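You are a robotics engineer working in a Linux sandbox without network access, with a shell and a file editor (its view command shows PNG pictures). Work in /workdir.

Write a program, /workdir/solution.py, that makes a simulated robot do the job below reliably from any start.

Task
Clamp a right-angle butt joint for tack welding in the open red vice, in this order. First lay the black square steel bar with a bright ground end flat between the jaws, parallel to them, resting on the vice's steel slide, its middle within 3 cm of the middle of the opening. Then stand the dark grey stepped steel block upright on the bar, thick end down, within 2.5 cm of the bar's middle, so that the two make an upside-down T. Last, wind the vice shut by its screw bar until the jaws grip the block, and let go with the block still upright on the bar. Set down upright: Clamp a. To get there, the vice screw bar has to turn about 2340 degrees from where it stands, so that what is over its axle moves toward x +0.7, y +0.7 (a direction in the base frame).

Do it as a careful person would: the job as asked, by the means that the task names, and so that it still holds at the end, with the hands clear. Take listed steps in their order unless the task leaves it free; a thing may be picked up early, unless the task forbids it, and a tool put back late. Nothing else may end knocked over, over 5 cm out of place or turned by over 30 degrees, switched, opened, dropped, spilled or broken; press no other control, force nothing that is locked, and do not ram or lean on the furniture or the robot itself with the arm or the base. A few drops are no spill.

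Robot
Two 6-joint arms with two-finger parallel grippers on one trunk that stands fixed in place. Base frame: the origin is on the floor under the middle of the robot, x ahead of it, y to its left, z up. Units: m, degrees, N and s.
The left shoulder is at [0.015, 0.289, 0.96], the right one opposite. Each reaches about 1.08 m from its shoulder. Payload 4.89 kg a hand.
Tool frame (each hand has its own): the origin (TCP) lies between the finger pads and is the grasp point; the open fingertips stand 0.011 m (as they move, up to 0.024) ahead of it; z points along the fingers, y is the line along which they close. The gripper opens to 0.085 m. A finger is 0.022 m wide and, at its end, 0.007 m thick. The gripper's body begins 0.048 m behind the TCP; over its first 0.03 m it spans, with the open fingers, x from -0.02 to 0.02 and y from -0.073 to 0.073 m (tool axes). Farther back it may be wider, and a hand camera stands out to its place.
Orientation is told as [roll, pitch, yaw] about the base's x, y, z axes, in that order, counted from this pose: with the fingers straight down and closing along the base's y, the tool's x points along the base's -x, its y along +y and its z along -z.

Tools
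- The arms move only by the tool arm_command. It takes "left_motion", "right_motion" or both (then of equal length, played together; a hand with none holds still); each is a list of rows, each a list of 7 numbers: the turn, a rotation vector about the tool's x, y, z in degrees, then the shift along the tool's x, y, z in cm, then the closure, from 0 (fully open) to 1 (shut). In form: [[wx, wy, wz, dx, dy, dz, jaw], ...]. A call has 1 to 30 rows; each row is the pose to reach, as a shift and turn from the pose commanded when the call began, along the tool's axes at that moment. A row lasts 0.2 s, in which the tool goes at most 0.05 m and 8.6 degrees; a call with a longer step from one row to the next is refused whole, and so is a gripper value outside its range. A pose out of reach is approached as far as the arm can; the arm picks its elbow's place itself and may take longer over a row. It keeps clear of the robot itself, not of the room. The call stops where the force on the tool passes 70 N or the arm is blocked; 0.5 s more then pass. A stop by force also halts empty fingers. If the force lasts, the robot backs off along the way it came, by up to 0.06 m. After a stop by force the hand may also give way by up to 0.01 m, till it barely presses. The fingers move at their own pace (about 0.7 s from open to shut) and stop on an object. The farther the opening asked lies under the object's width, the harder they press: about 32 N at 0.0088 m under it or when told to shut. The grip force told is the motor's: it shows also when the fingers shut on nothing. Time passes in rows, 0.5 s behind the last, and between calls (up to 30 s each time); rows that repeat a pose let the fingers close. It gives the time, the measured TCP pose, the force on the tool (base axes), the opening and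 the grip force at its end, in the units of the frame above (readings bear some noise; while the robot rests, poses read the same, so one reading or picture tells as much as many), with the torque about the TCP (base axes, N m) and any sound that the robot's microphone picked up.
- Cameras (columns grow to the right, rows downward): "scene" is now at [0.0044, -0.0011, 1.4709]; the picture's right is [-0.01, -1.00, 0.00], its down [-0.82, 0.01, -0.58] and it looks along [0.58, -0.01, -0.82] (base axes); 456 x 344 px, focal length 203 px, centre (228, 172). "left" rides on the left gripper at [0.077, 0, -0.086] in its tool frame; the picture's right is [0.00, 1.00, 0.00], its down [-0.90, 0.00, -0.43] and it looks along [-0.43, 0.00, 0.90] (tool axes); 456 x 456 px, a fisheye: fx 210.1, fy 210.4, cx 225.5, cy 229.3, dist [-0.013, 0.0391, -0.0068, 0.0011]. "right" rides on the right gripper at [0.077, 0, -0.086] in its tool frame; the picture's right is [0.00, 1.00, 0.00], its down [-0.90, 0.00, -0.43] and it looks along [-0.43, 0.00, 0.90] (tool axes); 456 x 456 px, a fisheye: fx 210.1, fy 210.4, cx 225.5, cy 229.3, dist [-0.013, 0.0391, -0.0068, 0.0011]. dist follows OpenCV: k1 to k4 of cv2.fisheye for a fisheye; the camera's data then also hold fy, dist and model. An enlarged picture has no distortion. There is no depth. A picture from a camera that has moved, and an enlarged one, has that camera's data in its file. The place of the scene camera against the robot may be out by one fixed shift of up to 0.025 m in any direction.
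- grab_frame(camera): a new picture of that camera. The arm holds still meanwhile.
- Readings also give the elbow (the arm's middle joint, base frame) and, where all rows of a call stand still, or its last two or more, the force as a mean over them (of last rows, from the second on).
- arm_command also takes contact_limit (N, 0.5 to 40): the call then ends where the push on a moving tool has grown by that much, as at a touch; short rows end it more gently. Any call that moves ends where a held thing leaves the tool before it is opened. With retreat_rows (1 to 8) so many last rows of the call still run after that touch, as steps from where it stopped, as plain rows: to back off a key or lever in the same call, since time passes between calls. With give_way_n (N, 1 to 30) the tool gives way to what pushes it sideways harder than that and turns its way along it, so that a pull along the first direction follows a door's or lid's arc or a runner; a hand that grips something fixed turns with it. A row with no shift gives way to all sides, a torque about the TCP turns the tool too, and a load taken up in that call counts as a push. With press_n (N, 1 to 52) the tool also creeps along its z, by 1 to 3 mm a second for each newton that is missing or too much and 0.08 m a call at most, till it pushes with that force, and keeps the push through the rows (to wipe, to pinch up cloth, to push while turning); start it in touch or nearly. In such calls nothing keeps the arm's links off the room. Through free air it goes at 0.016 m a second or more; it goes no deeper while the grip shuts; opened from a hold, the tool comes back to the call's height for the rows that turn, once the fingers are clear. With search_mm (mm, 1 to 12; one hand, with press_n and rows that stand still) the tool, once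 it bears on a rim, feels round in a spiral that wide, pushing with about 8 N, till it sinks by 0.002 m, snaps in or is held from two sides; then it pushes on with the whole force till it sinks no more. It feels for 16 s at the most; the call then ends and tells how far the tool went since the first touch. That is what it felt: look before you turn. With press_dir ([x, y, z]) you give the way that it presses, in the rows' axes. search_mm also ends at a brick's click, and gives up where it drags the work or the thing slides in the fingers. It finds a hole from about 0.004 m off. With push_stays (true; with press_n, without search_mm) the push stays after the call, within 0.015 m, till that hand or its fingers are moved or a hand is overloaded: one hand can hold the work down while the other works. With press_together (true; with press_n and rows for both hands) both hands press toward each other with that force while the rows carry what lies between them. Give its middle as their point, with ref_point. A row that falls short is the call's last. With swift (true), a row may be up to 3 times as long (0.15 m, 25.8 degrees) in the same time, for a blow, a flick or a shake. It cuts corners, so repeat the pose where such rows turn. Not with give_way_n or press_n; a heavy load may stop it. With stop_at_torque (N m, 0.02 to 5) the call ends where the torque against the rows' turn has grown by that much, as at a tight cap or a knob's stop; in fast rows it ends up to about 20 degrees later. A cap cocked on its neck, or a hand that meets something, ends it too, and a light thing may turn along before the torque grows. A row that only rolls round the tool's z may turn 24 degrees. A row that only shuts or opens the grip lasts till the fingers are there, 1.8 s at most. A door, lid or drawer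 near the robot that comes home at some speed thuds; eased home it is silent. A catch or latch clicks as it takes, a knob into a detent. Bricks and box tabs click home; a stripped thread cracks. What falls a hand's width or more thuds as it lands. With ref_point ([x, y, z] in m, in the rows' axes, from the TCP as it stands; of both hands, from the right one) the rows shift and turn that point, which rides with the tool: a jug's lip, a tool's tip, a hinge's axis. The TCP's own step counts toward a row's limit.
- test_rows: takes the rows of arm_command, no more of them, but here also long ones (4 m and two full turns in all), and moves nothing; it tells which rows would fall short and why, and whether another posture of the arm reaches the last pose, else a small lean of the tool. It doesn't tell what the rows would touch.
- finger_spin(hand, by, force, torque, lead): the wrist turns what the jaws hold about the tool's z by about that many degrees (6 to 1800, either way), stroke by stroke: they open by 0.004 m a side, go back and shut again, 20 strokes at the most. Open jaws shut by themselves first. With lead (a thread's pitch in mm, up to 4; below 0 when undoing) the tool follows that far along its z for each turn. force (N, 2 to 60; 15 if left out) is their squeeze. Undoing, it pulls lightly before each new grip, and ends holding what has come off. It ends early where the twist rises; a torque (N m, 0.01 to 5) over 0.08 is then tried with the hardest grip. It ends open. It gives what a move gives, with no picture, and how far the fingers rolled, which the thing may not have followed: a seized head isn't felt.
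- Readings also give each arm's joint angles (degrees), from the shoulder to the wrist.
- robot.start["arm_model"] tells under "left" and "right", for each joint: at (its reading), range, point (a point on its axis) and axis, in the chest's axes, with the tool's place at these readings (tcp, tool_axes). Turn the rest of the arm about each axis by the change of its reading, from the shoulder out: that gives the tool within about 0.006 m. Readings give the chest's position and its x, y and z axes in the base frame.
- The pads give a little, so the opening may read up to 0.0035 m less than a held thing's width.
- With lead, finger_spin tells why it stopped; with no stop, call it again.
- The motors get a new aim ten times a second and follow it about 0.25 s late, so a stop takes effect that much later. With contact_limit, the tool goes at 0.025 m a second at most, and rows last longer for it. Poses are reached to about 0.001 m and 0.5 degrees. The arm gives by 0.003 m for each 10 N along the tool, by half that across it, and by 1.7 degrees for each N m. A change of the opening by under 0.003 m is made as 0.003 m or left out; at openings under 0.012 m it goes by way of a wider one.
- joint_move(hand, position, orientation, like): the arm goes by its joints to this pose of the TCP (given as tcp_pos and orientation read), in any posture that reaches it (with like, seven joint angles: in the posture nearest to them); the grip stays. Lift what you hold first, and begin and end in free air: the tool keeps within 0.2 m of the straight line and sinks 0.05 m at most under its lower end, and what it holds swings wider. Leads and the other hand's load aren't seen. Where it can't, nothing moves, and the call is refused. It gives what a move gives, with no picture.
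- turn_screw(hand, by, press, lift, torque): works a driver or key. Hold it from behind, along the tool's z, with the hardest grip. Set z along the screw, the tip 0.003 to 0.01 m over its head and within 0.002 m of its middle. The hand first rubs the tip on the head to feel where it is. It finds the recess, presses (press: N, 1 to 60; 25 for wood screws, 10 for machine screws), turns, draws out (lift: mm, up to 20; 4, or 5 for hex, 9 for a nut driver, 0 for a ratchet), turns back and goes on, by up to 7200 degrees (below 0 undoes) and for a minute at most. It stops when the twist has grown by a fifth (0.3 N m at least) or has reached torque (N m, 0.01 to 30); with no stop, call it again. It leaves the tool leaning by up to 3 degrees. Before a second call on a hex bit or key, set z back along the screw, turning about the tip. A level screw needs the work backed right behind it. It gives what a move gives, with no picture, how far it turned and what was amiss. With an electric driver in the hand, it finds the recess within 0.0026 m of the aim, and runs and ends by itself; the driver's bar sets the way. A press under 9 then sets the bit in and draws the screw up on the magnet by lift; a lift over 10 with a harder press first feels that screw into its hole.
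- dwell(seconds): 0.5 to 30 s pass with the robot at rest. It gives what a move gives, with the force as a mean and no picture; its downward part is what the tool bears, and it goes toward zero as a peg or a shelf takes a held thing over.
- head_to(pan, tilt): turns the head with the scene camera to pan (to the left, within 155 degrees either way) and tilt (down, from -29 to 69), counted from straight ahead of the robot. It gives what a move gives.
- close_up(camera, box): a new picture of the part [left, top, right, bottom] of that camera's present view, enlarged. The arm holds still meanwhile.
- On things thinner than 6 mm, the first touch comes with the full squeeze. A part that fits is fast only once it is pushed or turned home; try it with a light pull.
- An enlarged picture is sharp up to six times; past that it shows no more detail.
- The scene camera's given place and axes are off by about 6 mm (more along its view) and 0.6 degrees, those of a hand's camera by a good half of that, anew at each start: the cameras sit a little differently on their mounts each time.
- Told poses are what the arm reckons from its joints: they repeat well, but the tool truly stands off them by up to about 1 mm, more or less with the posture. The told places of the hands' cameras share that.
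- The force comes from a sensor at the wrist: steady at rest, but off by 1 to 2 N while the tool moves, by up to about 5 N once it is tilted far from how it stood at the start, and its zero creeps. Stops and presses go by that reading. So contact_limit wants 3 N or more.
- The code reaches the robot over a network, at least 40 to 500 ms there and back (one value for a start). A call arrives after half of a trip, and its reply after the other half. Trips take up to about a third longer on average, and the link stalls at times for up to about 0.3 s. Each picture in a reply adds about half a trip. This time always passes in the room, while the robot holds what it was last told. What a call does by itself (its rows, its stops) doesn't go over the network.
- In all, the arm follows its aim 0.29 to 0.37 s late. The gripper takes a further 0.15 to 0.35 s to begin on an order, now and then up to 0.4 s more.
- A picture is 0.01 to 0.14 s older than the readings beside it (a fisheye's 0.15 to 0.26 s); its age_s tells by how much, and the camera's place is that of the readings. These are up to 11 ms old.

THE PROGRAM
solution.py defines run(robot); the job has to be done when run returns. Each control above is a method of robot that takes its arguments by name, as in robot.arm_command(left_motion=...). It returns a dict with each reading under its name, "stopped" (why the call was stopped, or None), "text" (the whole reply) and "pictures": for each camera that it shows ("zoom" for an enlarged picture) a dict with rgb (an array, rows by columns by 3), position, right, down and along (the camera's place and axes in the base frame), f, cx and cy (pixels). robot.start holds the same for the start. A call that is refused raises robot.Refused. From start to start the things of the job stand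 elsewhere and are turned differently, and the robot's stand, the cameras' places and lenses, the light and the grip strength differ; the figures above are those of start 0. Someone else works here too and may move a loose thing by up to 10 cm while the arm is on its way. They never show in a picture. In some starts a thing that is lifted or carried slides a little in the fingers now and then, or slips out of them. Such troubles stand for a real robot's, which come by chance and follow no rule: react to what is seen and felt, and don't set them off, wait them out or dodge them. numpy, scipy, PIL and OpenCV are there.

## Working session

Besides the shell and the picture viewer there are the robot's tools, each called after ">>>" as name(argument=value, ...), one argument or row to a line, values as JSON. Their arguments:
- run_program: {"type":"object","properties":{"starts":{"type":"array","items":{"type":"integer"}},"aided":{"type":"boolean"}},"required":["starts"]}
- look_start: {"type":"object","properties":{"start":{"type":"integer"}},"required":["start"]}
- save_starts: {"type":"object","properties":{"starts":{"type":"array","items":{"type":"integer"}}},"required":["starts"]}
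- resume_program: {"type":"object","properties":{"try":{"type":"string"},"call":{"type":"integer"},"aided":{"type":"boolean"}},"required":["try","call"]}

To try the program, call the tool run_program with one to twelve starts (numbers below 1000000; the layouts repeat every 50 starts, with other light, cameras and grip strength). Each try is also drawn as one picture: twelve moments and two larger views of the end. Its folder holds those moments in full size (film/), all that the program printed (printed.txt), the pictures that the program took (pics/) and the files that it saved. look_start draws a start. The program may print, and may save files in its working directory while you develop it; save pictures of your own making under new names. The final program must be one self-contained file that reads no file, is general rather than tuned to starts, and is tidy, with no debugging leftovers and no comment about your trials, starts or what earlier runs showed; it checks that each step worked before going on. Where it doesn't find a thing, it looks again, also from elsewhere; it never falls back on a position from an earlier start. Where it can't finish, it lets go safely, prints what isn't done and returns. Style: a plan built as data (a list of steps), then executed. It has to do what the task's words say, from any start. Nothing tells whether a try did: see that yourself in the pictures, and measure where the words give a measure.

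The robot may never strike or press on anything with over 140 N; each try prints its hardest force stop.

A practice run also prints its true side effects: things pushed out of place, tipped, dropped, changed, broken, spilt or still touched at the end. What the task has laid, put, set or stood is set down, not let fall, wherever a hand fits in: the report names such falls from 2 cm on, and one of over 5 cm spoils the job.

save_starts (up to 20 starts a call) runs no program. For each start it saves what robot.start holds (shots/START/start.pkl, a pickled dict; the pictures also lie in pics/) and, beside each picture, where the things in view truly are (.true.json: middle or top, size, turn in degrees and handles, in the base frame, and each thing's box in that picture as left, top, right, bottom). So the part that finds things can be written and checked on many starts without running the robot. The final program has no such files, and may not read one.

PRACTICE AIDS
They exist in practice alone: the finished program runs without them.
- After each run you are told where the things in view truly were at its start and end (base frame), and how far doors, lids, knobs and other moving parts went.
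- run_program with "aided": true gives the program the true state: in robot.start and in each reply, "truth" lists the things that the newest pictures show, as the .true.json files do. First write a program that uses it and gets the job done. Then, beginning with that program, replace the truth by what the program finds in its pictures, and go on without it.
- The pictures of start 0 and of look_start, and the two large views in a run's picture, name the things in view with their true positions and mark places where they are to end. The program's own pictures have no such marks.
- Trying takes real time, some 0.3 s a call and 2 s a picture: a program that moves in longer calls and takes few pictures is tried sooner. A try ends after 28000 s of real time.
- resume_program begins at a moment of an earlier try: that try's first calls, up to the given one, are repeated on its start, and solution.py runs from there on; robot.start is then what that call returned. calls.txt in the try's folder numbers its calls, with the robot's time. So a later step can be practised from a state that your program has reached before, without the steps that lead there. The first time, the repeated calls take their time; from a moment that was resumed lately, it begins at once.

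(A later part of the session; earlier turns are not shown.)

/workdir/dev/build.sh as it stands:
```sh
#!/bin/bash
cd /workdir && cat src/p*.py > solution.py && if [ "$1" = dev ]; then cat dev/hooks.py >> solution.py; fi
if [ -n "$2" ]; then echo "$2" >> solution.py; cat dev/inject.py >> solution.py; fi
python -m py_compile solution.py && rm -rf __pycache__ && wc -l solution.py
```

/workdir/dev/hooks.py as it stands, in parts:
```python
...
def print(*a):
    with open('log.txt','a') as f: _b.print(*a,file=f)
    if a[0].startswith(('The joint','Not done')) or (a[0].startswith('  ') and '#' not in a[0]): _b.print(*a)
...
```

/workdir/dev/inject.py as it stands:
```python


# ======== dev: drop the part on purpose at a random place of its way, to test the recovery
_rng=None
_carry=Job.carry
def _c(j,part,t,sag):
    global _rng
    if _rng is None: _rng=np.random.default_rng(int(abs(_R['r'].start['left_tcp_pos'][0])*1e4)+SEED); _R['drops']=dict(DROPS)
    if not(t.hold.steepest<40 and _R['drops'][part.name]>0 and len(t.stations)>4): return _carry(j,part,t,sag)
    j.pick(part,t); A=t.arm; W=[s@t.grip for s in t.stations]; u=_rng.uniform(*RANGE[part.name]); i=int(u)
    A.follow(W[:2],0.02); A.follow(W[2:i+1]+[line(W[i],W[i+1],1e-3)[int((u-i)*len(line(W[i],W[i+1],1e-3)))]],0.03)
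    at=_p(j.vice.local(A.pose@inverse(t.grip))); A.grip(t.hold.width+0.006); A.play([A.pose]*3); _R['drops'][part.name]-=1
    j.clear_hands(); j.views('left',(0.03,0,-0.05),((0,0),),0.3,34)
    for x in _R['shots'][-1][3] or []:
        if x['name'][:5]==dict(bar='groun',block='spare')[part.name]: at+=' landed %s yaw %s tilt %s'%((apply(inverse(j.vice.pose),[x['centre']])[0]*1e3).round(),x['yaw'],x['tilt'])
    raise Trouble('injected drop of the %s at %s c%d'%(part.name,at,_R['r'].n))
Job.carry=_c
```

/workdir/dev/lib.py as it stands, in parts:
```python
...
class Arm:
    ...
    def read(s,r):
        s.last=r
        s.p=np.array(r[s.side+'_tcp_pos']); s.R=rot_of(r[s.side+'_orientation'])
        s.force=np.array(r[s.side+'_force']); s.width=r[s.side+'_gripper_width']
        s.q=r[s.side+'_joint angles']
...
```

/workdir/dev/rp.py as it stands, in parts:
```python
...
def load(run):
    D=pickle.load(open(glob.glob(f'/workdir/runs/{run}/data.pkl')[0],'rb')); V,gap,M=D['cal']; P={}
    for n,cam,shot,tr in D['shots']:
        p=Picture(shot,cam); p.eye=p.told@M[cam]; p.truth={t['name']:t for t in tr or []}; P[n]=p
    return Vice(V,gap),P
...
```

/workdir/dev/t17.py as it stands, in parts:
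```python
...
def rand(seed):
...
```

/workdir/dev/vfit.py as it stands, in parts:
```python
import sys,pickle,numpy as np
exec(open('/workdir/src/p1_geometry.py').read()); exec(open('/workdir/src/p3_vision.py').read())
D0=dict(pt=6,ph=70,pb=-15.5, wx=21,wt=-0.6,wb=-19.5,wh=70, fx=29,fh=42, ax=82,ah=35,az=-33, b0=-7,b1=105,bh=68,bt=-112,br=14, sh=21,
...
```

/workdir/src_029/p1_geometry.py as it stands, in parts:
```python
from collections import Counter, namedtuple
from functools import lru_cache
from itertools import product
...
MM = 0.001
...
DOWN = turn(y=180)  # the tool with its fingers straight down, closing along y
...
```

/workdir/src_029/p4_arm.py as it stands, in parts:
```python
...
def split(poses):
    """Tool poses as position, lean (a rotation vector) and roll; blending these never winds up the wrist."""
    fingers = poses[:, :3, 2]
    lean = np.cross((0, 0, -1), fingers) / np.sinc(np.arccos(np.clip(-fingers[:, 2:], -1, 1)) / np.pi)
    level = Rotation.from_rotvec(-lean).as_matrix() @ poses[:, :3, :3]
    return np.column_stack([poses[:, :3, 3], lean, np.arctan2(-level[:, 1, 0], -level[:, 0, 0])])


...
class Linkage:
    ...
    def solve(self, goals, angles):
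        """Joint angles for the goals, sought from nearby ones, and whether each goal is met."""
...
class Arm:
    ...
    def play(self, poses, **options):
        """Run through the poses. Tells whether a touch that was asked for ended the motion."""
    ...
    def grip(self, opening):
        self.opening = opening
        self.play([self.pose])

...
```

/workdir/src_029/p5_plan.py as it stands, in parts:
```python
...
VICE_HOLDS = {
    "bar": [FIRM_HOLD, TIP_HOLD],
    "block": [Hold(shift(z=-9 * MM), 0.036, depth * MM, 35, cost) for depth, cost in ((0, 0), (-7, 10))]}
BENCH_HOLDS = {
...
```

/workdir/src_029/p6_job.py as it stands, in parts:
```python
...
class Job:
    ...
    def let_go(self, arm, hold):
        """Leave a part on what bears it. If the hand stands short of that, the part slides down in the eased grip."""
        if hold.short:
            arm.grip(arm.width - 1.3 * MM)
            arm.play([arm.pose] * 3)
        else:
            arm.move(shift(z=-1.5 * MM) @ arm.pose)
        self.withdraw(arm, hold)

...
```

```bash
cd /workdir/dev; python - <<'E'
from util import *
import glob,re
rows=[]
for d in sorted(glob.glob('../runs/019_*')+glob.glob('../runs/020_*')+glob.glob('../runs/025_*')+glob.glob('../runs/027_*')+glob.glob('../runs/029_*')):
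    L=open(d+'/log.txt').read().split('\n'); D=pickle.load(open(d+'/data.pkl','rb'))
    if 'moves' not in D: continue
    V=D['cal'][0]; M=dict(D['moves'])
    plan=low=None
    for l in L:
        m=re.search(r'plan block (\w+) .*lean(\d+) .* goal\((-\d+),(-?\d+)',l)
        if m: plan=m; low=None
        elif 'plan ' in l: plan=None
        m=re.search(r'c(\d+) lower (\S+)',l)
        if m and plan: low=m
        m=re.search(r"inspect.*'block': '\((\S+),(\S+),(\S+) h(\S+) t(\d+)",l)
        if plan and low and 'inspect' in l:
            mv=M[int(low[1])]; s=plan[1]
            ax=Rotation.from_euler('xyz',mv[s+'_orientation'],degrees=True).as_matrix()@DOWN[:3,:3]
            f=V[:3,:3].T@ax[:,2]; slide=float(low[2])
            got=(float(m[1])-float(plan[3]),float(m[2])-float(plan[4])) if m else None
            if slide>3 or abs(f[0])>0.05: print(d[8:],'slide',slide,'fingers x %.2f'%f[0],'pred %.1f'%(slide*f[0]/-f[2]),'got',got and np.round(got,1),m and m[5],'torque',(V[:3,:3].T@mv[s+'_wrist_torque']).round(2))
            plan=None
E
```

```text
025_start101 slide 5.8 fingers x 0.00 pred 0.0 got [0.1 1.5] 0 torque [-0.01 -0.07  0.04]
025_start103 slide 5.0 fingers x 0.00 pred 0.0 got [ 1.2 -0.1] 0 torque [-0.04 -0.03  0.01]
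025_start104 slide 3.7 fingers x -0.01 pred -0.0 got [ 0.1 -1.1] 0 torque [ 0.02 -0.09  0.04]
025_start105 slide 3.6 fingers x -0.00 pred -0.0 got [ 1.5 -0.6] 0 torque [-0.08  0.06  0.  ]
025_start106 slide 3.8 fingers x 0.28 pred 1.1 got [-0.6 -1.3] 0 torque [-0.04  0.14  0.  ]
025_start107 slide 0.7 fingers x 0.14 pred 0.1 got [0.8 0.7] 1 torque [0.17 0.03 0.02]
025_start122 slide 3.6 fingers x 0.14 pred 0.5 got [-1.1 -0. ] 0 torque [-0.06 -0.06 -0.01]
027_start111 slide 3.5 fingers x 0.00 pred 0.0 got [ 1.2 -1.1] 0 torque [-0.08  0.01  0.03]
027_start112 slide 8.2 fingers x 0.57 pred 5.7 got [2.8 1. ] 0 torque [ 0.08 -0.19  0.02]
027_start114 slide 35.1 fingers x -0.00 pred -0.1 got [-1.7 -0.2] 0 torque [ 0.05 -0.05  0.01]
027_start115 slide 5.7 fingers x -0.00 pred -0.0 got [0.1 0.7] 0 torque [ 0.    0.08 -0.01]
027_start116 slide 4.3 fingers x 0.42 pred 2.0 got [2.7 1.2] 0 torque [-0.09  0.08  0.03]
027_start118 slide 1.2 fingers x 0.27 pred 0.3 got [-0.7 -0.4] 0 torque [-0.16 -0.01 -0.04]
027_start119 slide 26.7 fingers x 0.00 pred 0.0 got [ 0.  -0.1] 0 torque [ 0.01 -0.11  0.  ]
027_start120 slide 12.6 fingers x 0.00 pred 0.0 got [-2.2 -0.5] 0 torque [-0.02  0.08 -0.01]
029_start124 slide 30.7 fingers x 0.28 pred 8.8 got None None torque [0.1  0.03 0.06]
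029_start124 slide 5.8 fingers x -0.00 pred -0.0 got [ 2.5 -0.3] 0 torque [-0.03  0.04  0.  ]
029_start128 slide 5.6 fingers x 0.00 pred 0.0 got [0.8 0.2] 0 torque [-0.07 -0.08 -0.01]
029_start130 slide 5.1 fingers x 0.00 pred 0.0 got [ 1.6 -0.1] 0 torque [-0.02  0.05  0.  ]
029_start131 slide 1.0 fingers x -0.14 pred -0.1 got [ 0.1 -0.2] 0 torque [ 0.04 -0.04 -0.02]
029_start133 slide 7.9 fingers x -0.00 pred -0.0 got [-0.2 -0.2] 0 torque [-0.03  0.1   0.01]
029_start134 slide 9.7 fingers x 0.13 pred 1.3 got [-0.6  1.3] 0 torque [0.05 0.15 0.03]
029_start135 slide 3.6 fingers x 0.27 pred 1.0 got [ 0.7 -1.2] 0 torque [-0.01  0.08  0.04]
```

```bash
cd /workdir; python - <<'E'
def sub(a,b):
    global s
    assert s.count(a)==1,a
    s=s.replace(a,b)
p='/workdir/src/p5_plan.py'
s=open(p).read()
sub("0.036, depth * MM, 35, cost)","0.036, depth * MM, 8, cost)")
open(p,'w').write(s)
p='/workdir/src/p6_job.py'
s=open(p).read()
sub("""            arm.grip(arm.width - 1.3 * MM)
            arm.play([arm.pose] * 3)
""","""            with suppress(Trouble):  # the robot may take the easing for a loss of the part
                arm.grip(arm.width - 1.3 * MM)
                arm.play([arm.pose] * 3)
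""")
open(p,'w').write(s)
p='/workdir/src/p1_geometry.py'
s=open(p).read()
sub("from functools import","from contextlib import suppress\nfrom functools import")
open(p,'w').write(s)
E
dev/build.sh dev; cd dev;  (python t6.py 6 12 18 24 35 7 13 > a.txt 2>&1 &) ; timeout 560 python t6.py 22 23 34 39 14 17 > b.txt 2>&1; sleep 30; cat a.txt b.txt | sed -e 's/ goal(-[35][0-9],-*0)//g' -e 's/ hi1[15][07]//g' | cut -c1-290
```

```text
1484 solution.py
6 | ASIDE bar: r h90 lean14 hold(0,33,3,t-14) via(240,-0) hi-30 goal(240,-0) c14 | bar: r h90 lean0 hold(0,33,8,t0) via(210,-0) c-27 | ASIDE block: r h49 lean16 hold(0,36,3,t0) via(120,180) hi-30 goal(120,180) c-6 | block: r h49 lean0 hold(0,36,0,t0) via(210,30) c-17 33s
12 | bar: r h90 lean8 hold(0,33,8,t0) via(210,30) c-7 | ASIDE block: l h-126 lean35 hold(0,36,3,t0) via(180,150) hi-30 goal(180,150) c31 | block: r h54 lean0 hold(0,36,0,t0) via(210,30) c-19 22s
18 | bar: r h90 lean0 hold(0,33,8,t0) via(210,30) c-20 | ASIDE block: l h-166 lean45 hold(0,36,3,t0) via(210,90) hi-30 goal(210,90) c56 | block: r h149 lean0 hold(0,36,0,t0) via(210,30) c-23 27s
24 | bar: r h90 lean0 hold(0,33,8,t0) via(210,30) c-16 | ASIDE block: l h-12 lean16 hold(0,30,3,t0) via(120,240) hi-30 goal(120,240) c3 | block: r h78 lean0 hold(0,36,0,t0) via(210,30) c-13 23s
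35 | bar: l h90 lean0 hold(0,33,8,t0) via(120,150) c-10 | ASIDE block: l h-111 lean8 hold(0,30,3,t0) via(120,210) hi-30 goal(120,210) c-6 | block: r h-21 lean0 hold(0,36,0,t0) via(210,30) c-18 21s
7 | bar: r h90 lean0 hold(0,33,8,t0) via(210,30) c-27 | block: l h-21 lean8 hold(0,36,0,t0) via(120,150) c5 11s
13 | bar: r h-90 lean8 hold(0,33,8,t0) via(210,30) c14 | block: l h17 lean8 hold(0,36,0,t0) via(120,150) c4 13s
22 | ASIDE bar: r h-90 lean25 hold(-34,33,6,t0) via(240,90) hi-5 goal(240,90) c81 | bar: r h135 lean0 hold(0,33,8,t0) via(210,30) c-19 | block: l h20 lean8 hold(0,36,0,t0) via(120,150) c-1 62s
23 | ASIDE bar: r h-90 lean45 hold(0,33,-5,t0) via(150,210) hi-30 goal(150,210) c48 | bar: r h90 lean0 hold(0,33,8,t0) via(210,30) c-20 | block: l h7 lean8 hold(0,36,0,t0) via(120,150) c2 25s
34 | ASIDE bar: r h-90 lean35 hold(0,33,6,t0) via(150,210) hi-30 goal(150,210) c20 | bar: r h90 lean0 hold(0,33,8,t0) via(210,30) c-20 | block: l h67 lean8 hold(0,36,0,t0) via(120,150) c7 26s
39 | bar: r h90 lean0 hold(0,33,8,t0) via(210,30) c-15 | block: l h-4 lean8 hold(0,36,0,t0) via(120,150) c2 12s
14 | bar: r h90 lean0 hold(0,33,8,t0) via(210,30) c-20 | block: l h-53 lean8 hold(0,36,0,t0) via(120,150) c5 10s
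17 | bar: r h-90 lean0 hold(0,33,8,t0) via(210,-0) c7 | block: l h23 lean8 hold(0,36,0,t0) via(120,150) c2 9s
```

```bash
cd /workdir/dev; (python t17.py 0 45 > a.txt 2>&1 &) ; python t17.py 45 90 > b.txt 2>&1; sleep 45
```

```text
Still running in the background as job /tmp/bash_jobs.1000/8e82ea1c7b5a (pid 8463).
```

```bash
cd /workdir/dev; wc -l a.txt b.txt; grep -h STUCK a.txt b.txt | cut -c1-260; cat a.txt b.txt | grep -o 'aside [0-9]' | sort | uniq -c
```

```text
  35 a.txt
  46 b.txt
  81 total
21 V[628. -91.] bar[139. 431.] blk[ 76. 476.] r 1.04 1.04 aside 4 STUCK  | ASIDE block: l h-178 lean25 hold(0,30,3,t0) via(180,150) hi-180 goal(180,150) c25 | ASIDE block: r h-88 lean0 hold(0,36,3,t0) via(210,90) hi-30 goal(210,90) c-33 | ASIDE block: r h-88 l
60 V[ 628. -161.] bar[127. 236.] blk[176. 470.] r 0.89 1.09 aside 0 STUCK  | bar: r h-85 lean0 hold(0,33,8,t0) via(210,30) hi117 goal(-36,0) c-18 | block STUCK 15s
     43 aside 0
     31 aside 1
      4 aside 2
      1 aside 4
```

```bash
cd /workdir/dev; cat util.py | head -20; sleep 100; tail -12 a.txt | cut -c1-200; python - <<'E'
from t17 import *
import util
for seed in (21,60):
    arms,S=rand(seed)
    VICE_HOLDS['block'][:]=[h._replace(steepest=35) for h in VICE_HOLDS['block']]
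    solve(arms,S,str(seed))
E
```

```text
import sys,pickle,glob,numpy as np,time
for f in sorted(glob.glob('/workdir/src/p[1-9]*.py')): exec(open(f).read())
np.set_printoptions(suppress=True,linewidth=200)
def loadf(f):
    D=pickle.load(open(f,'rb')); piv=np.array(D['truth0']['vice screw bar']['pivot'])
    return D,shift(*piv)@turn(z=-45)@shift(0.1279,0,0.8445-piv[2])
def draw(pic,bodies,back=(),S=2):
    im=cv2.resize(np.clip(pic.rgb*min(2.0,200/np.percentile(pic.rgb,97)),0,255).astype(np.uint8),None,fx=S,fy=S,interpolation=cv2.INTER_CUBIC)
    o,pt,px,n,st=outline(pic,bodies,back)
    off=find_edges(pic,px,n,st,3) if len(o) else []
    for p,k in zip(px,off): cv2.circle(im,tuple(int(round(v)) for v in (p+0.5)*S-0.5),1,(0,255,0) if abs(k)<1.5 else (0,120,255),-1)
    return im
def tile(ims,W,name='/workdir/dev/m1.png'):
    ims=list(ims)
    while len(ims)%W: ims.append(ims[0]*0)
    cv2.imwrite(name,np.vstack([np.hstack(ims[i:i+W]) for i in range(0,len(ims),W)])[:,:,::-1])
def calib(D,V,names,sz=0.02):
    pics=[Picture(D['pics'][n],D['pics'][n]['side']) for n in names if n in D['pics']]
    def model(x):
        for p in pics:
27 V[593. -55.] bar[261.  33.] blk[106. 158.] r 0.83 0.78 aside 0 15s
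28 V[593. -55.] bar[158. 397.] blk[165. 202.] r 0.99 0.85 aside 1 143s
29 V[ 557. -161.] bar[219. 270.] blk[  9. 450.] r 0.91 0.89 aside 0 15s
30 V[ 557. -161.] bar[177. 113.] blk[ 79. 233.] r 0.79 0.78 aside 0 15s
31 V[ 593. -126.] bar[216.  17.] blk[ 43. 170.] r 0.80 0.74 aside 0 14s
32 V[ 593. -126.] bar[310.   9.] blk[ 18. 407.] r 0.89 0.91 aside 1 20s
33 V[ 593. -126.] bar[170.  28.] blk[ 63. 414.] r 0.77 0.94 aside 0 12s
34 V[557. -91.] bar[307.  25.] blk[100. 268.] r 0.84 0.82 aside 1 23s
35 V[ 557. -161.] bar[230. 276.] blk[ 30. 170.] r 0.92 0.70 aside 1 28s
36 V[ 522. -126.] bar[153.  16.] blk[ 78. 404.] r 0.68 0.87 aside 1 23s
37 V[ 628. -161.] bar[150. -52.] blk[ 49. 176.] r 0.76 0.79 aside 0 11s
38 V[557. -91.] bar[228. -42.] blk[187. 463.] r 0.74 1.02 aside 1 23s
21 | ASIDE block: l h-178 lean25 hold(0,30,3,t0) via(180,150) hi-180 goal(180,150) c25 | ASIDE block: r h-88 lean0 hold(0,36,3,t0) via(210,90) hi-30 goal(210,90) c-33 | ASIDE block: r h-88 lean0 hold(0,36,3,t0) via(210,30) hi-30 goal(210,30) c-33 | ASIDE block: r h-88 lean0 hold(0,36,3,t0) via(210,90) hi-30 goal(210,90) c-33 | block: r h-88 lean0 hold(0,36,0,t0) via(210,30) hi150 goal(-50,-0) c-19 147s
60 | bar: r h-85 lean0 hold(0,33,8,t0) via(210,30) hi117 goal(-36,0) c-18 | block STUCK 15s
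```

```bash
cd /workdir; pkill -f t17.py; dev/build.sh dev
```

```text
1484 solution.py
```

>>> run_program(
  starts=[136,137,139,156,162,168,174,185,150,158,172,188],
)

```text
start 136: the program ran to its end; ended at 448 s after 203 calls; force stops 0; side effects: none; picture: runs/030_start136/film.png
truly, at the start (base frame, m): ground steel billet middle [0.816, -0.306, 0.736], turned -45.0 degrees; vice jaw middle [0.58, -0.113, 0.79], slid to 0.07 (shut 0.0, open 0.08); spare clamp jaw middle [0.909, -0.042, 0.763], turned 67.0 degrees; vice screw bar middle [0.527, -0.06, 0.766], turned to 4200.0 degrees (shut 0.0, open 200.0)
truly, at the end (base frame, m): ground steel billet middle [0.62, -0.153, 0.798], turned -45.0 degrees; vice jaw middle [0.608, -0.141, 0.79], slid to 0.0295 (shut 0.0, open 0.08); spare clamp jaw middle [0.618, -0.151, 0.858], turned 135.0 degrees; vice screw bar middle [0.555, -0.089, 0.766], turned to 1770.7 degrees (shut 0.0, open 200.0)
truly, parts that move: vice jaw slides from 0 (shut) to 80 (open) mm: 70 at the start, 29.5 to 70 on the way, 29.5 at the end; vice screw bar turns from 0 (shut) to 200 (open) degrees: 4200 at the start, 1770.7 to 4200 on the way, 1770.7 at the end; current dial turns from 0 (shut) to 180 (open) degrees: 0 at the start, 0 to 0 on the way, 0 at the end; welder power switch turns from 0 (shut) to 90 (open) degrees: 0 at the start, 0 to 0 on the way, 0 at the end; welding tool arm slides from 0 (shut) to 68 (open) mm: -0 at the start, -0 to -0 on the way, -0 at the end; welding arm outer link turns from 0 (shut) to -200 (open) degrees: 0 at the start, 0 to 0 on the way, 0 at the end; torch trigger slides from 0 (shut) to 6 (open) mm: -0 at the start, -0 to -0 on the way, -0 at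 the end
The joint is clamped.

start 137: the program ran to its end; ended at 411 s after 200 calls; force stops 0; side effects: none; picture: runs/030_start137/film.png
truly, at the start (base frame, m): ground steel billet middle [0.734, -0.299, 0.736], turned -45.0 degrees; vice jaw middle [0.509, -0.113, 0.79], slid to 0.07 (shut 0.0, open 0.08); spare clamp jaw middle [0.92, 0.139, 0.763], turned 84.0 degrees; vice screw bar middle [0.456, -0.06, 0.766], turned to 4200.0 degrees (shut 0.0, open 200.0); current dial middle [0.811, -0.443, 0.83], turned to 0.0 degrees (shut 0.0, open 180.0); welder power switch middle [0.881, -0.372, 0.83], turned to 0.0 degrees (shut 0.0, open 90.0)
truly, at the end (base frame, m): ground steel billet middle [0.55, -0.153, 0.798], turned -45.0 degrees; vice jaw middle [0.537, -0.141, 0.79], slid to 0.0295 (shut 0.0, open 0.08); spare clamp jaw middle [0.548, -0.149, 0.858], turned 135.0 degrees; vice screw bar middle [0.485, -0.089, 0.766], turned to 1770.5 degrees (shut 0.0, open 200.0)
truly, parts that move: vice jaw slides from 0 (shut) to 80 (open) mm: 70 at the start, 29.5 to 70 on the way, 29.5 at the end; vice screw bar turns from 0 (shut) to 200 (open) degrees: 4200 at the start, 1770.5 to 4200 on the way, 1770.5 at the end; current dial turns from 0 (shut) to 180 (open) degrees: 0 at the start, 0 to 0 on the way, 0 at the end; welder power switch turns from 0 (shut) to 90 (open) degrees: 0 at the start, 0 to 0 on the way, 0 at the end; welding tool arm slides from 0 (shut) to 68 (open) mm: -0 at the start, -0 to -0 on the way, -0 at the end; welding arm outer link turns from 0 (shut) to -200 (open) degrees: 0 at the start, 0 to 0 on the way, 0 at the end; torch trigger slides from 0 (shut) to 6 (open) mm: -0 at the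 start, -0 to -0 on the way, -0 at the end
The joint is clamped.

start 139: the program ran to its end; ended at 515 s after 255 calls; force stops 0; side effects: none; picture: runs/030_start139/film.png
truly, at the start (base frame, m): ground steel billet middle [0.766, -0.159, 0.736], turned -45.0 degrees; vice jaw middle [0.544, -0.077, 0.79], slid to 0.07 (shut 0.0, open 0.08); spare clamp jaw middle [0.927, 0.132, 0.763], turned 131.0 degrees; vice screw bar middle [0.491, -0.025, 0.766], turned to 4200.0 degrees (shut 0.0, open 200.0); current dial middle [0.846, -0.407, 0.83], turned to 0.0 degrees (shut 0.0, open 180.0); welder power switch middle [0.916, -0.336, 0.83], turned to 0.0 degrees (shut 0.0, open 90.0)
truly, at the end (base frame, m): ground steel billet middle [0.584, -0.117, 0.798], turned -45.0 degrees; vice jaw middle [0.573, -0.106, 0.79], slid to 0.0295 (shut 0.0, open 0.08); spare clamp jaw middle [0.583, -0.115, 0.858], turned 135.0 degrees; vice screw bar middle [0.52, -0.053, 0.766], turned to 1768.7 degrees (shut 0.0, open 200.0)
truly, parts that move: vice jaw slides from 0 (shut) to 80 (open) mm: 70 at the start, 29.5 to 70 on the way, 29.5 at the end; vice screw bar turns from 0 (shut) to 200 (open) degrees: 4200 at the start, 1768.7 to 4200 on the way, 1768.7 at the end; current dial turns from 0 (shut) to 180 (open) degrees: 0 at the start, 0 to 0 on the way, 0 at the end; welder power switch turns from 0 (shut) to 90 (open) degrees: 0 at the start, 0 to 0 on the way, 0 at the end; welding tool arm slides from 0 (shut) to 68 (open) mm: -0 at the start, -0 to -0 on the way, -0 at the end; welding arm outer link turns from 0 (shut) to -200 (open) degrees: 0 at the start, 0 to 0 on the way, 0 at the end; torch trigger slides from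 0 (shut) to 6 (open) mm: -0 at the start, -0 to -0 on the way, -0 at the end
  stopped in row 4 (left hand): the held thing left the tool; the commanded pose is now the measured one
The joint is clamped.

start 156: the program ran to its end; ended at 510 s after 249 calls; force stops 0; side effects: none; picture: runs/030_start156/film.png
truly, at the start (base frame, m): ground steel billet middle [0.854, -0.374, 0.736], turned -45.0 degrees; vice jaw middle [0.58, -0.113, 0.79], slid to 0.07 (shut 0.0, open 0.08); spare clamp jaw middle [0.933, -0.028, 0.763], turned -176.0 degrees; vice screw bar middle [0.527, -0.06, 0.766], turned to 4200.0 degrees (shut 0.0, open 200.0); current dial middle [0.881, -0.443, 0.83], turned to 0.0 degrees (shut 0.0, open 180.0)
truly, at the end (base frame, m): ground steel billet middle [0.622, -0.154, 0.798], turned -45.0 degrees; vice jaw middle [0.608, -0.141, 0.79], slid to 0.0295 (shut 0.0, open 0.08); spare clamp jaw middle [0.618, -0.15, 0.858], turned 135.0 degrees; vice screw bar middle [0.555, -0.089, 0.766], turned to 1770.0 degrees (shut 0.0, open 200.0)
truly, parts that move: vice jaw slides from 0 (shut) to 80 (open) mm: 70 at the start, 29.5 to 70 on the way, 29.5 at the end; vice screw bar turns from 0 (shut) to 200 (open) degrees: 4200 at the start, 1770 to 4200 on the way, 1770 at the end; current dial turns from 0 (shut) to 180 (open) degrees: 0 at the start, 0 to 0 on the way, 0 at the end; welder power switch turns from 0 (shut) to 90 (open) degrees: 0 at the start, 0 to 0 on the way, 0 at the end; welding tool arm slides from 0 (shut) to 68 (open) mm: -0 at the start, -0 to -0 on the way, -0 at the end; welding arm outer link turns from 0 (shut) to -200 (open) degrees: 0 at the start, 0 to 0 on the way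, 0 at the end; torch trigger slides from 0 (shut) to 6 (open) mm: -0 at the start, -0 to -0 on the way, -0 at the end
The joint is clamped.

start 162: the program ran to its end; ended at 495 s after 226 calls; force stops 0; side effects: none; picture: runs/030_start162/film.png
truly, at the start (base frame, m): ground steel billet middle [0.885, -0.014, 0.736], turned -45.0 degrees; vice jaw middle [0.58, -0.042, 0.79], slid to 0.07 (shut 0.0, open 0.08); spare clamp jaw middle [1.033, 0.127, 0.763], turned 9.0 degrees; vice screw bar middle [0.527, 0.011, 0.766], turned to 4200.0 degrees (shut 0.0, open 200.0); current dial middle [0.881, -0.372, 0.83], turned to 0.0 degrees (shut 0.0, open 180.0); welder power switch middle [0.952, -0.301, 0.83], turned to 0.0 degrees (shut 0.0, open 90.0)
truly, at the end (base frame, m): ground steel billet middle [0.621, -0.084, 0.798], turned -44.0 degrees; vice jaw middle [0.608, -0.071, 0.79], slid to 0.0295 (shut 0.0, open 0.08); spare clamp jaw middle [0.617, -0.08, 0.858], turned -45.0 degrees; vice screw bar middle [0.555, -0.018, 0.766], turned to 1768.8 degrees (shut 0.0, open 200.0)
truly, parts that move: vice jaw slides from 0 (shut) to 80 (open) mm: 70 at the start, 29.5 to 70 on the way, 29.5 at the end; vice screw bar turns from 0 (shut) to 200 (open) degrees: 4200 at the start, 1768.8 to 4200 on the way, 1768.8 at the end; current dial turns from 0 (shut) to 180 (open) degrees: 0 at the start, 0 to 0 on the way, 0 at the end; welder power switch turns from 0 (shut) to 90 (open) degrees: 0 at the start, 0 to 0 on the way, 0 at the end; welding tool arm slides from 0 (shut) to 68 (open) mm: -0 at the start, -0 to -0 on the way, -0 at the end; welding arm outer link turns from 0 (shut) to -200 (open) degrees: 0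 at the start, 0 to 0 on the way, 0 at the end; torch trigger slides from 0 (shut) to 6 (open) mm: -0 at the start, -0 to -0 on the way, -0 at the end
The joint is clamped.

start 168: the program ran to its end; ended at 949 s after 482 calls; force stops 0; side effects: none; picture: runs/030_start168/film.png
truly, at the start (base frame, m): ground steel billet middle [0.876, -0.072, 0.736], turned -45.0 degrees; vice jaw middle [0.615, -0.077, 0.79], slid to 0.07 (shut 0.0, open 0.08); spare clamp jaw middle [1.018, 0.193, 0.763], turned 149.0 degrees; vice screw bar middle [0.562, -0.025, 0.766], turned to 4200.0 degrees (shut 0.0, open 200.0); current dial middle [0.917, -0.407, 0.83], turned to 0.0 degrees (shut 0.0, open 180.0); welder power switch middle [0.987, -0.337, 0.83], turned to 0.0 degrees (shut 0.0, open 90.0)
truly, at the end (base frame, m): ground steel billet middle [0.655, -0.116, 0.798], turned -45.0 degrees; vice jaw middle [0.644, -0.106, 0.79], slid to 0.0295 (shut 0.0, open 0.08); spare clamp jaw middle [0.652, -0.116, 0.858], turned 135.0 degrees; vice screw bar middle [0.591, -0.053, 0.766], turned to 1769.8 degrees (shut 0.0, open 200.0)
truly, parts that move: vice jaw slides from 0 (shut) to 80 (open) mm: 70 at the start, 29.5 to 70 on the way, 29.5 at the end; vice screw bar turns from 0 (shut) to 200 (open) degrees: 4200 at the start, 1769.8 to 4200 on the way, 1769.8 at the end; current dial turns from 0 (shut) to 180 (open) degrees: 0 at the start, 0 to 0 on the way, 0 at the end; welder power switch turns from 0 (shut) to 90 (open) degrees: 0 at the start, 0 to 0 on the way, 0 at the end; welding tool arm slides from 0 (shut) to 68 (open) mm: -0 at the start, -0 to -0 on the way, -0 at the end; welding arm outer link turns from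 0 (shut) to -200 (open) degrees: 0 at the start, 0 to 0 on the way, 0 at the end; torch trigger slides from 0 (shut) to 6 (open) mm: -0 at the start, -0 to -0 on the way, -0 at the end
  the block is not where it was seen
  the fingers did not close squarely on the block
The joint is clamped.

start 174: the program ran to its end; ended at 492 s after 226 calls; force stops 0; side effects: none; picture: runs/030_start174/film.png
truly, at the start (base frame, m): ground steel billet middle [0.901, -0.084, 0.736], turned -45.0 degrees; vice jaw middle [0.544, -0.148, 0.79], slid to 0.07 (shut 0.0, open 0.08); spare clamp jaw middle [0.95, 0.067, 0.763], turned -147.0 degrees; vice screw bar middle [0.491, -0.095, 0.766], turned to 4200.0 degrees (shut 0.0, open 200.0); current dial middle [0.846, -0.478, 0.83], turned to 0.0 degrees (shut 0.0, open 180.0); welder power switch middle [0.916, -0.407, 0.83], turned to 0.0 degrees (shut 0.0, open 90.0)
truly, at the end (base frame, m): ground steel billet middle [0.585, -0.19, 0.798], turned -45.0 degrees; vice jaw middle [0.573, -0.177, 0.79], slid to 0.0295 (shut 0.0, open 0.08); spare clamp jaw middle [0.582, -0.186, 0.858], turned 135.0 degrees; vice screw bar middle [0.52, -0.124, 0.766], turned to 1769.6 degrees (shut 0.0, open 200.0)
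truly, parts that move: vice jaw slides from 0 (shut) to 80 (open) mm: 70 at the start, 29.5 to 70 on the way, 29.5 at the end; vice screw bar turns from 0 (shut) to 200 (open) degrees: 4200 at the start, 1769.6 to 4200 on the way, 1769.6 at the end; current dial turns from 0 (shut) to 180 (open) degrees: 0 at the start, 0 to 0 on the way, 0 at the end; welder power switch turns from 0 (shut) to 90 (open) degrees: 0 at the start, 0 to 0 on the way, 0 at the end; welding tool arm slides from 0 (shut) to 68 (open) mm: -0 at the start, -0 to -0 on the way, -0 at the end; welding arm outer link turns from 0 (shut) to -200 (open) degrees: 0 at the start, 0 to 0 on the way, 0 at the end; torch trigger slides from 0 (shut) to 6 (open) mm: -0 at the start, -0 to -0 on the way, -0 at the end
The joint is clamped.

start 185: the program ran to its end; ended at 1622 s after 746 calls; force stops 0; side effects: none; picture: runs/030_start185/film.png
truly, at the start (base frame, m): ground steel billet middle [0.874, 0.143, 0.736], turned -45.0 degrees; vice jaw middle [0.544, -0.077, 0.79], slid to 0.07 (shut 0.0, open 0.08); spare clamp jaw middle [0.966, 0.161, 0.763], turned 114.0 degrees; vice screw bar middle [0.491, -0.025, 0.766], turned to 4200.0 degrees (shut 0.0, open 200.0); current dial middle [0.846, -0.407, 0.83], turned to 0.0 degrees (shut 0.0, open 180.0); welder power switch middle [0.916, -0.336, 0.83], turned to 0.0 degrees (shut 0.0, open 90.0)
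truly, at the end (base frame, m): ground steel billet middle [0.586, -0.12, 0.798], turned 135.0 degrees; vice jaw middle [0.573, -0.106, 0.79], slid to 0.0295 (shut 0.0, open 0.08); spare clamp jaw middle [0.581, -0.116, 0.858], turned 135.0 degrees; vice screw bar middle [0.52, -0.053, 0.766], turned to 1771.6 degrees (shut 0.0, open 200.0)
truly, parts that move: vice jaw slides from 0 (shut) to 80 (open) mm: 70 at the start, 29.5 to 70 on the way, 29.5 at the end; vice screw bar turns from 0 (shut) to 200 (open) degrees: 4200 at the start, 1771.6 to 4200 on the way, 1771.6 at the end; current dial turns from 0 (shut) to 180 (open) degrees: 0 at the start, 0 to 0 on the way, 0 at the end; welder power switch turns from 0 (shut) to 90 (open) degrees: 0 at the start, 0 to 0 on the way, 0 at the end; welding tool arm slides from 0 (shut) to 68 (open) mm: -0 at the start, -0 to -0 on the way, -0 at the end; welding arm outer link turns from 0 (shut) to -200 (open) degrees: 0 at the start, 0 to 0 on the way, 0 at the end; torch trigger slides from 0 (shut) to 6 (open) mm: -0 at the start, -0 to -0 on the way, -0 at the end
  stopped in row 11 (left hand): the held thing left the tool; the commanded pose is now the measured one
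  the bar lies with another side up than before
  stopped in row 16 (left hand): the held thing left the tool; the commanded pose is now the measured one
  the bar lies with another side up than before
  the bar is not where it was seen
  the bar lies with another side up than before
  the bar lies with another side up than before
  stopped in row 6 (left hand): the held thing left the tool; the commanded pose is now the measured one
  stopped in row 4 (left hand): the held thing left the tool; the commanded pose is now the measured one
The joint is clamped.

start 150: the program ran to its end; ended at 532 s after 226 calls; force stops 0; side effects: none; picture: runs/030_start150/film.png
truly, at the start (base frame, m): ground steel billet middle [0.828, -0.255, 0.736], turned -45.0 degrees; vice jaw middle [0.544, -0.007, 0.79], slid to 0.07 (shut 0.0, open 0.08); spare clamp jaw middle [0.794, 0.11, 0.763], turned -76.0 degrees; vice screw bar middle [0.491, 0.046, 0.766], turned to 4200.0 degrees (shut 0.0, open 200.0); current dial middle [0.846, -0.337, 0.83], turned to 0.0 degrees (shut 0.0, open 180.0); welder power switch middle [0.916, -0.266, 0.83], turned to 0.0 degrees (shut 0.0, open 90.0); hand welding shield middle [1.025, -0.46, 1.039], turned -135.0 degrees
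truly, at the end (base frame, m): ground steel billet middle [0.583, -0.047, 0.798], turned -45.0 degrees; vice jaw middle [0.573, -0.035, 0.79], slid to 0.0295 (shut 0.0, open 0.08); spare clamp jaw middle [0.582, -0.045, 0.858], turned -45.0 degrees; vice screw bar middle [0.52, 0.017, 0.766], turned to 1771.4 degrees (shut 0.0, open 200.0)
truly, parts that move: vice jaw slides from 0 (shut) to 80 (open) mm: 70 at the start, 29.5 to 70 on the way, 29.5 at the end; vice screw bar turns from 0 (shut) to 200 (open) degrees: 4200 at the start, 1771.4 to 4200 on the way, 1771.4 at the end; current dial turns from 0 (shut) to 180 (open) degrees: 0 at the start, 0 to 0 on the way, 0 at the end; welder power switch turns from 0 (shut) to 90 (open) degrees: 0 at the start, 0 to 0 on the way, 0 at the end; welding tool arm slides from 0 (shut) to 68 (open) mm: -0 at the start, -0 to -0 on the way, -0 at the end; welding arm outer link turns from 0 (shut) to -200 (open) degrees: 0 at the start, 0 to 0 on the way, 0 at the end; torch trigger slides from 0 (shut) to 6 (open) mm: -0 at the start, -0 to -0 on the way, -0 at the end
The joint is clamped.

start 158: the program ran to its end; ended at 507 s after 225 calls; force stops 0; side effects: none; picture: runs/030_start158/film.png
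truly, at the start (base frame, m): ground steel billet middle [0.934, -0.018, 0.736], turned -45.0 degrees; vice jaw middle [0.615, -0.077, 0.79], slid to 0.07 (shut 0.0, open 0.08); spare clamp jaw middle [0.832, -0.13, 0.763], turned -59.0 degrees; vice screw bar middle [0.562, -0.025, 0.766], turned to 4200.0 degrees (shut 0.0, open 200.0); current dial middle [0.917, -0.407, 0.83], turned to 0.0 degrees (shut 0.0, open 180.0)
truly, at the end (base frame, m): ground steel billet middle [0.656, -0.119, 0.798], turned 135.0 degrees; vice jaw middle [0.644, -0.106, 0.79], slid to 0.0295 (shut 0.0, open 0.08); spare clamp jaw middle [0.652, -0.116, 0.858], turned -45.0 degrees; vice screw bar middle [0.591, -0.053, 0.766], turned to 1771.7 degrees (shut 0.0, open 200.0)
truly, parts that move: vice jaw slides from 0 (shut) to 80 (open) mm: 70 at the start, 29.5 to 70 on the way, 29.5 at the end; vice screw bar turns from 0 (shut) to 200 (open) degrees: 4200 at the start, 1771.7 to 4200 on the way, 1771.7 at the end; current dial turns from 0 (shut) to 180 (open) degrees: 0 at the start, 0 to 0 on the way, 0 at the end; welder power switch turns from 0 (shut) to 90 (open) degrees: 0 at the start, 0 to 0 on the way, 0 at the end; welding tool arm slides from 0 (shut) to 68 (open) mm: -0 at the start, -0 to -0 on the way, -0 at the end; welding arm outer link turns from 0 (shut) to -200 (open) degrees: 0 at the start, 0 to 0 on the way, 0 at the end; torch trigger slides from 0 (shut) to 6 (open) mm: -0 at the start, -0 to -0 on the way, -0 at the end
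The joint is clamped.

start 172: the program ran to its end; ended at 765 s after 317 calls; force stops 0; side effects: none; picture: runs/030_start172/film.png
truly, at the start (base frame, m): ground steel billet middle [0.867, 0.052, 0.736], turned -45.0 degrees; vice jaw middle [0.544, -0.077, 0.79], slid to 0.07 (shut 0.0, open 0.08); spare clamp jaw middle [0.897, 0.007, 0.763], turned 155.0 degrees; vice screw bar middle [0.491, -0.025, 0.766], turned to 4200.0 degrees (shut 0.0, open 200.0); current dial middle [0.846, -0.407, 0.83], turned to 0.0 degrees (shut 0.0, open 180.0); welder power switch middle [0.916, -0.336, 0.83], turned to 0.0 degrees (shut 0.0, open 90.0)
truly, at the end (base frame, m): ground steel billet middle [0.585, -0.119, 0.798], turned 136.0 degrees; vice jaw middle [0.573, -0.106, 0.79], slid to 0.0295 (shut 0.0, open 0.08); spare clamp jaw middle [0.583, -0.115, 0.858], turned 135.0 degrees; vice screw bar middle [0.52, -0.053, 0.766], turned to 1770.8 degrees (shut 0.0, open 200.0)
truly, parts that move: vice jaw slides from 0 (shut) to 80 (open) mm: 70 at the start, 29.5 to 70 on the way, 29.5 at the end; vice screw bar turns from 0 (shut) to 200 (open) degrees: 4200 at the start, 1770.8 to 4200 on the way, 1770.8 at the end; current dial turns from 0 (shut) to 180 (open) degrees: 0 at the start, 0 to 0 on the way, 0 at the end; welder power switch turns from 0 (shut) to 90 (open) degrees: 0 at the start, 0 to 0 on the way, 0 at the end; welding tool arm slides from 0 (shut) to 68 (open) mm: -0 at the start, -0 to -0 on the way, -0 at the end; welding arm outer link turns from 0 (shut) to -200 (open) degrees: 0 at the start, 0 to 0 on the way, 0 at the end; torch trigger slides from 0 (shut) to 6 (open) mm: -0 at the start,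 -0 to -0 on the way, -0 at the end
  stopped in row 12 (right hand): the held thing left the tool; the commanded pose is now the measured one
  the bar is not where it was seen
The joint is clamped.

start 188: the program ran to its end; ended at 516 s after 225 calls; force stops 0; side effects: none; picture: runs/030_start188/film.png
truly, at the start (base frame, m): ground steel billet middle [0.642, -0.286, 0.736], turned -45.0 degrees; vice jaw middle [0.509, -0.113, 0.79], slid to 0.07 (shut 0.0, open 0.08); spare clamp jaw middle [0.738, -0.138, 0.763], turned 20.0 degrees; vice screw bar middle [0.456, -0.06, 0.766], turned to 4200.0 degrees (shut 0.0, open 200.0); current dial middle [0.811, -0.443, 0.83], turned to 0.0 degrees (shut 0.0, open 180.0); hand welding shield middle [0.99, -0.565, 1.039], turned -135.0 degrees; welder power switch middle [0.881, -0.372, 0.83], turned to 0.0 degrees (shut 0.0, open 90.0)
truly, at the end (base frame, m): ground steel billet middle [0.548, -0.153, 0.798], turned -45.0 degrees; vice jaw middle [0.537, -0.141, 0.79], slid to 0.0295 (shut 0.0, open 0.08); spare clamp jaw middle [0.547, -0.15, 0.858], turned -45.0 degrees; vice screw bar middle [0.485, -0.089, 0.766], turned to 1769.9 degrees (shut 0.0, open 200.0)
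truly, parts that move: vice jaw slides from 0 (shut) to 80 (open) mm: 70 at the start, 29.5 to 70 on the way, 29.5 at the end; vice screw bar turns from 0 (shut) to 200 (open) degrees: 4200 at the start, 1769.9 to 4200 on the way, 1769.9 at the end; current dial turns from 0 (shut) to 180 (open) degrees: 0 at the start, 0 to 0 on the way, 0 at the end; welder power switch turns from 0 (shut) to 90 (open) degrees: 0 at the start, 0 to 0 on the way, 0 at the end; welding tool arm slides from 0 (shut) to 68 (open) mm: -0 at the start, -0 to -0 on the way, -0 at the end; welding arm outer link turns from 0 (shut) to -200 (open) degrees: 0 at the start, 0 to 0 on the way, 0 at the end; torch trigger slides from 0 (shut) to 6 (open) mm: -0 at the start, -0 to -0 on the way, -0 at the end
The joint is clamped.
```

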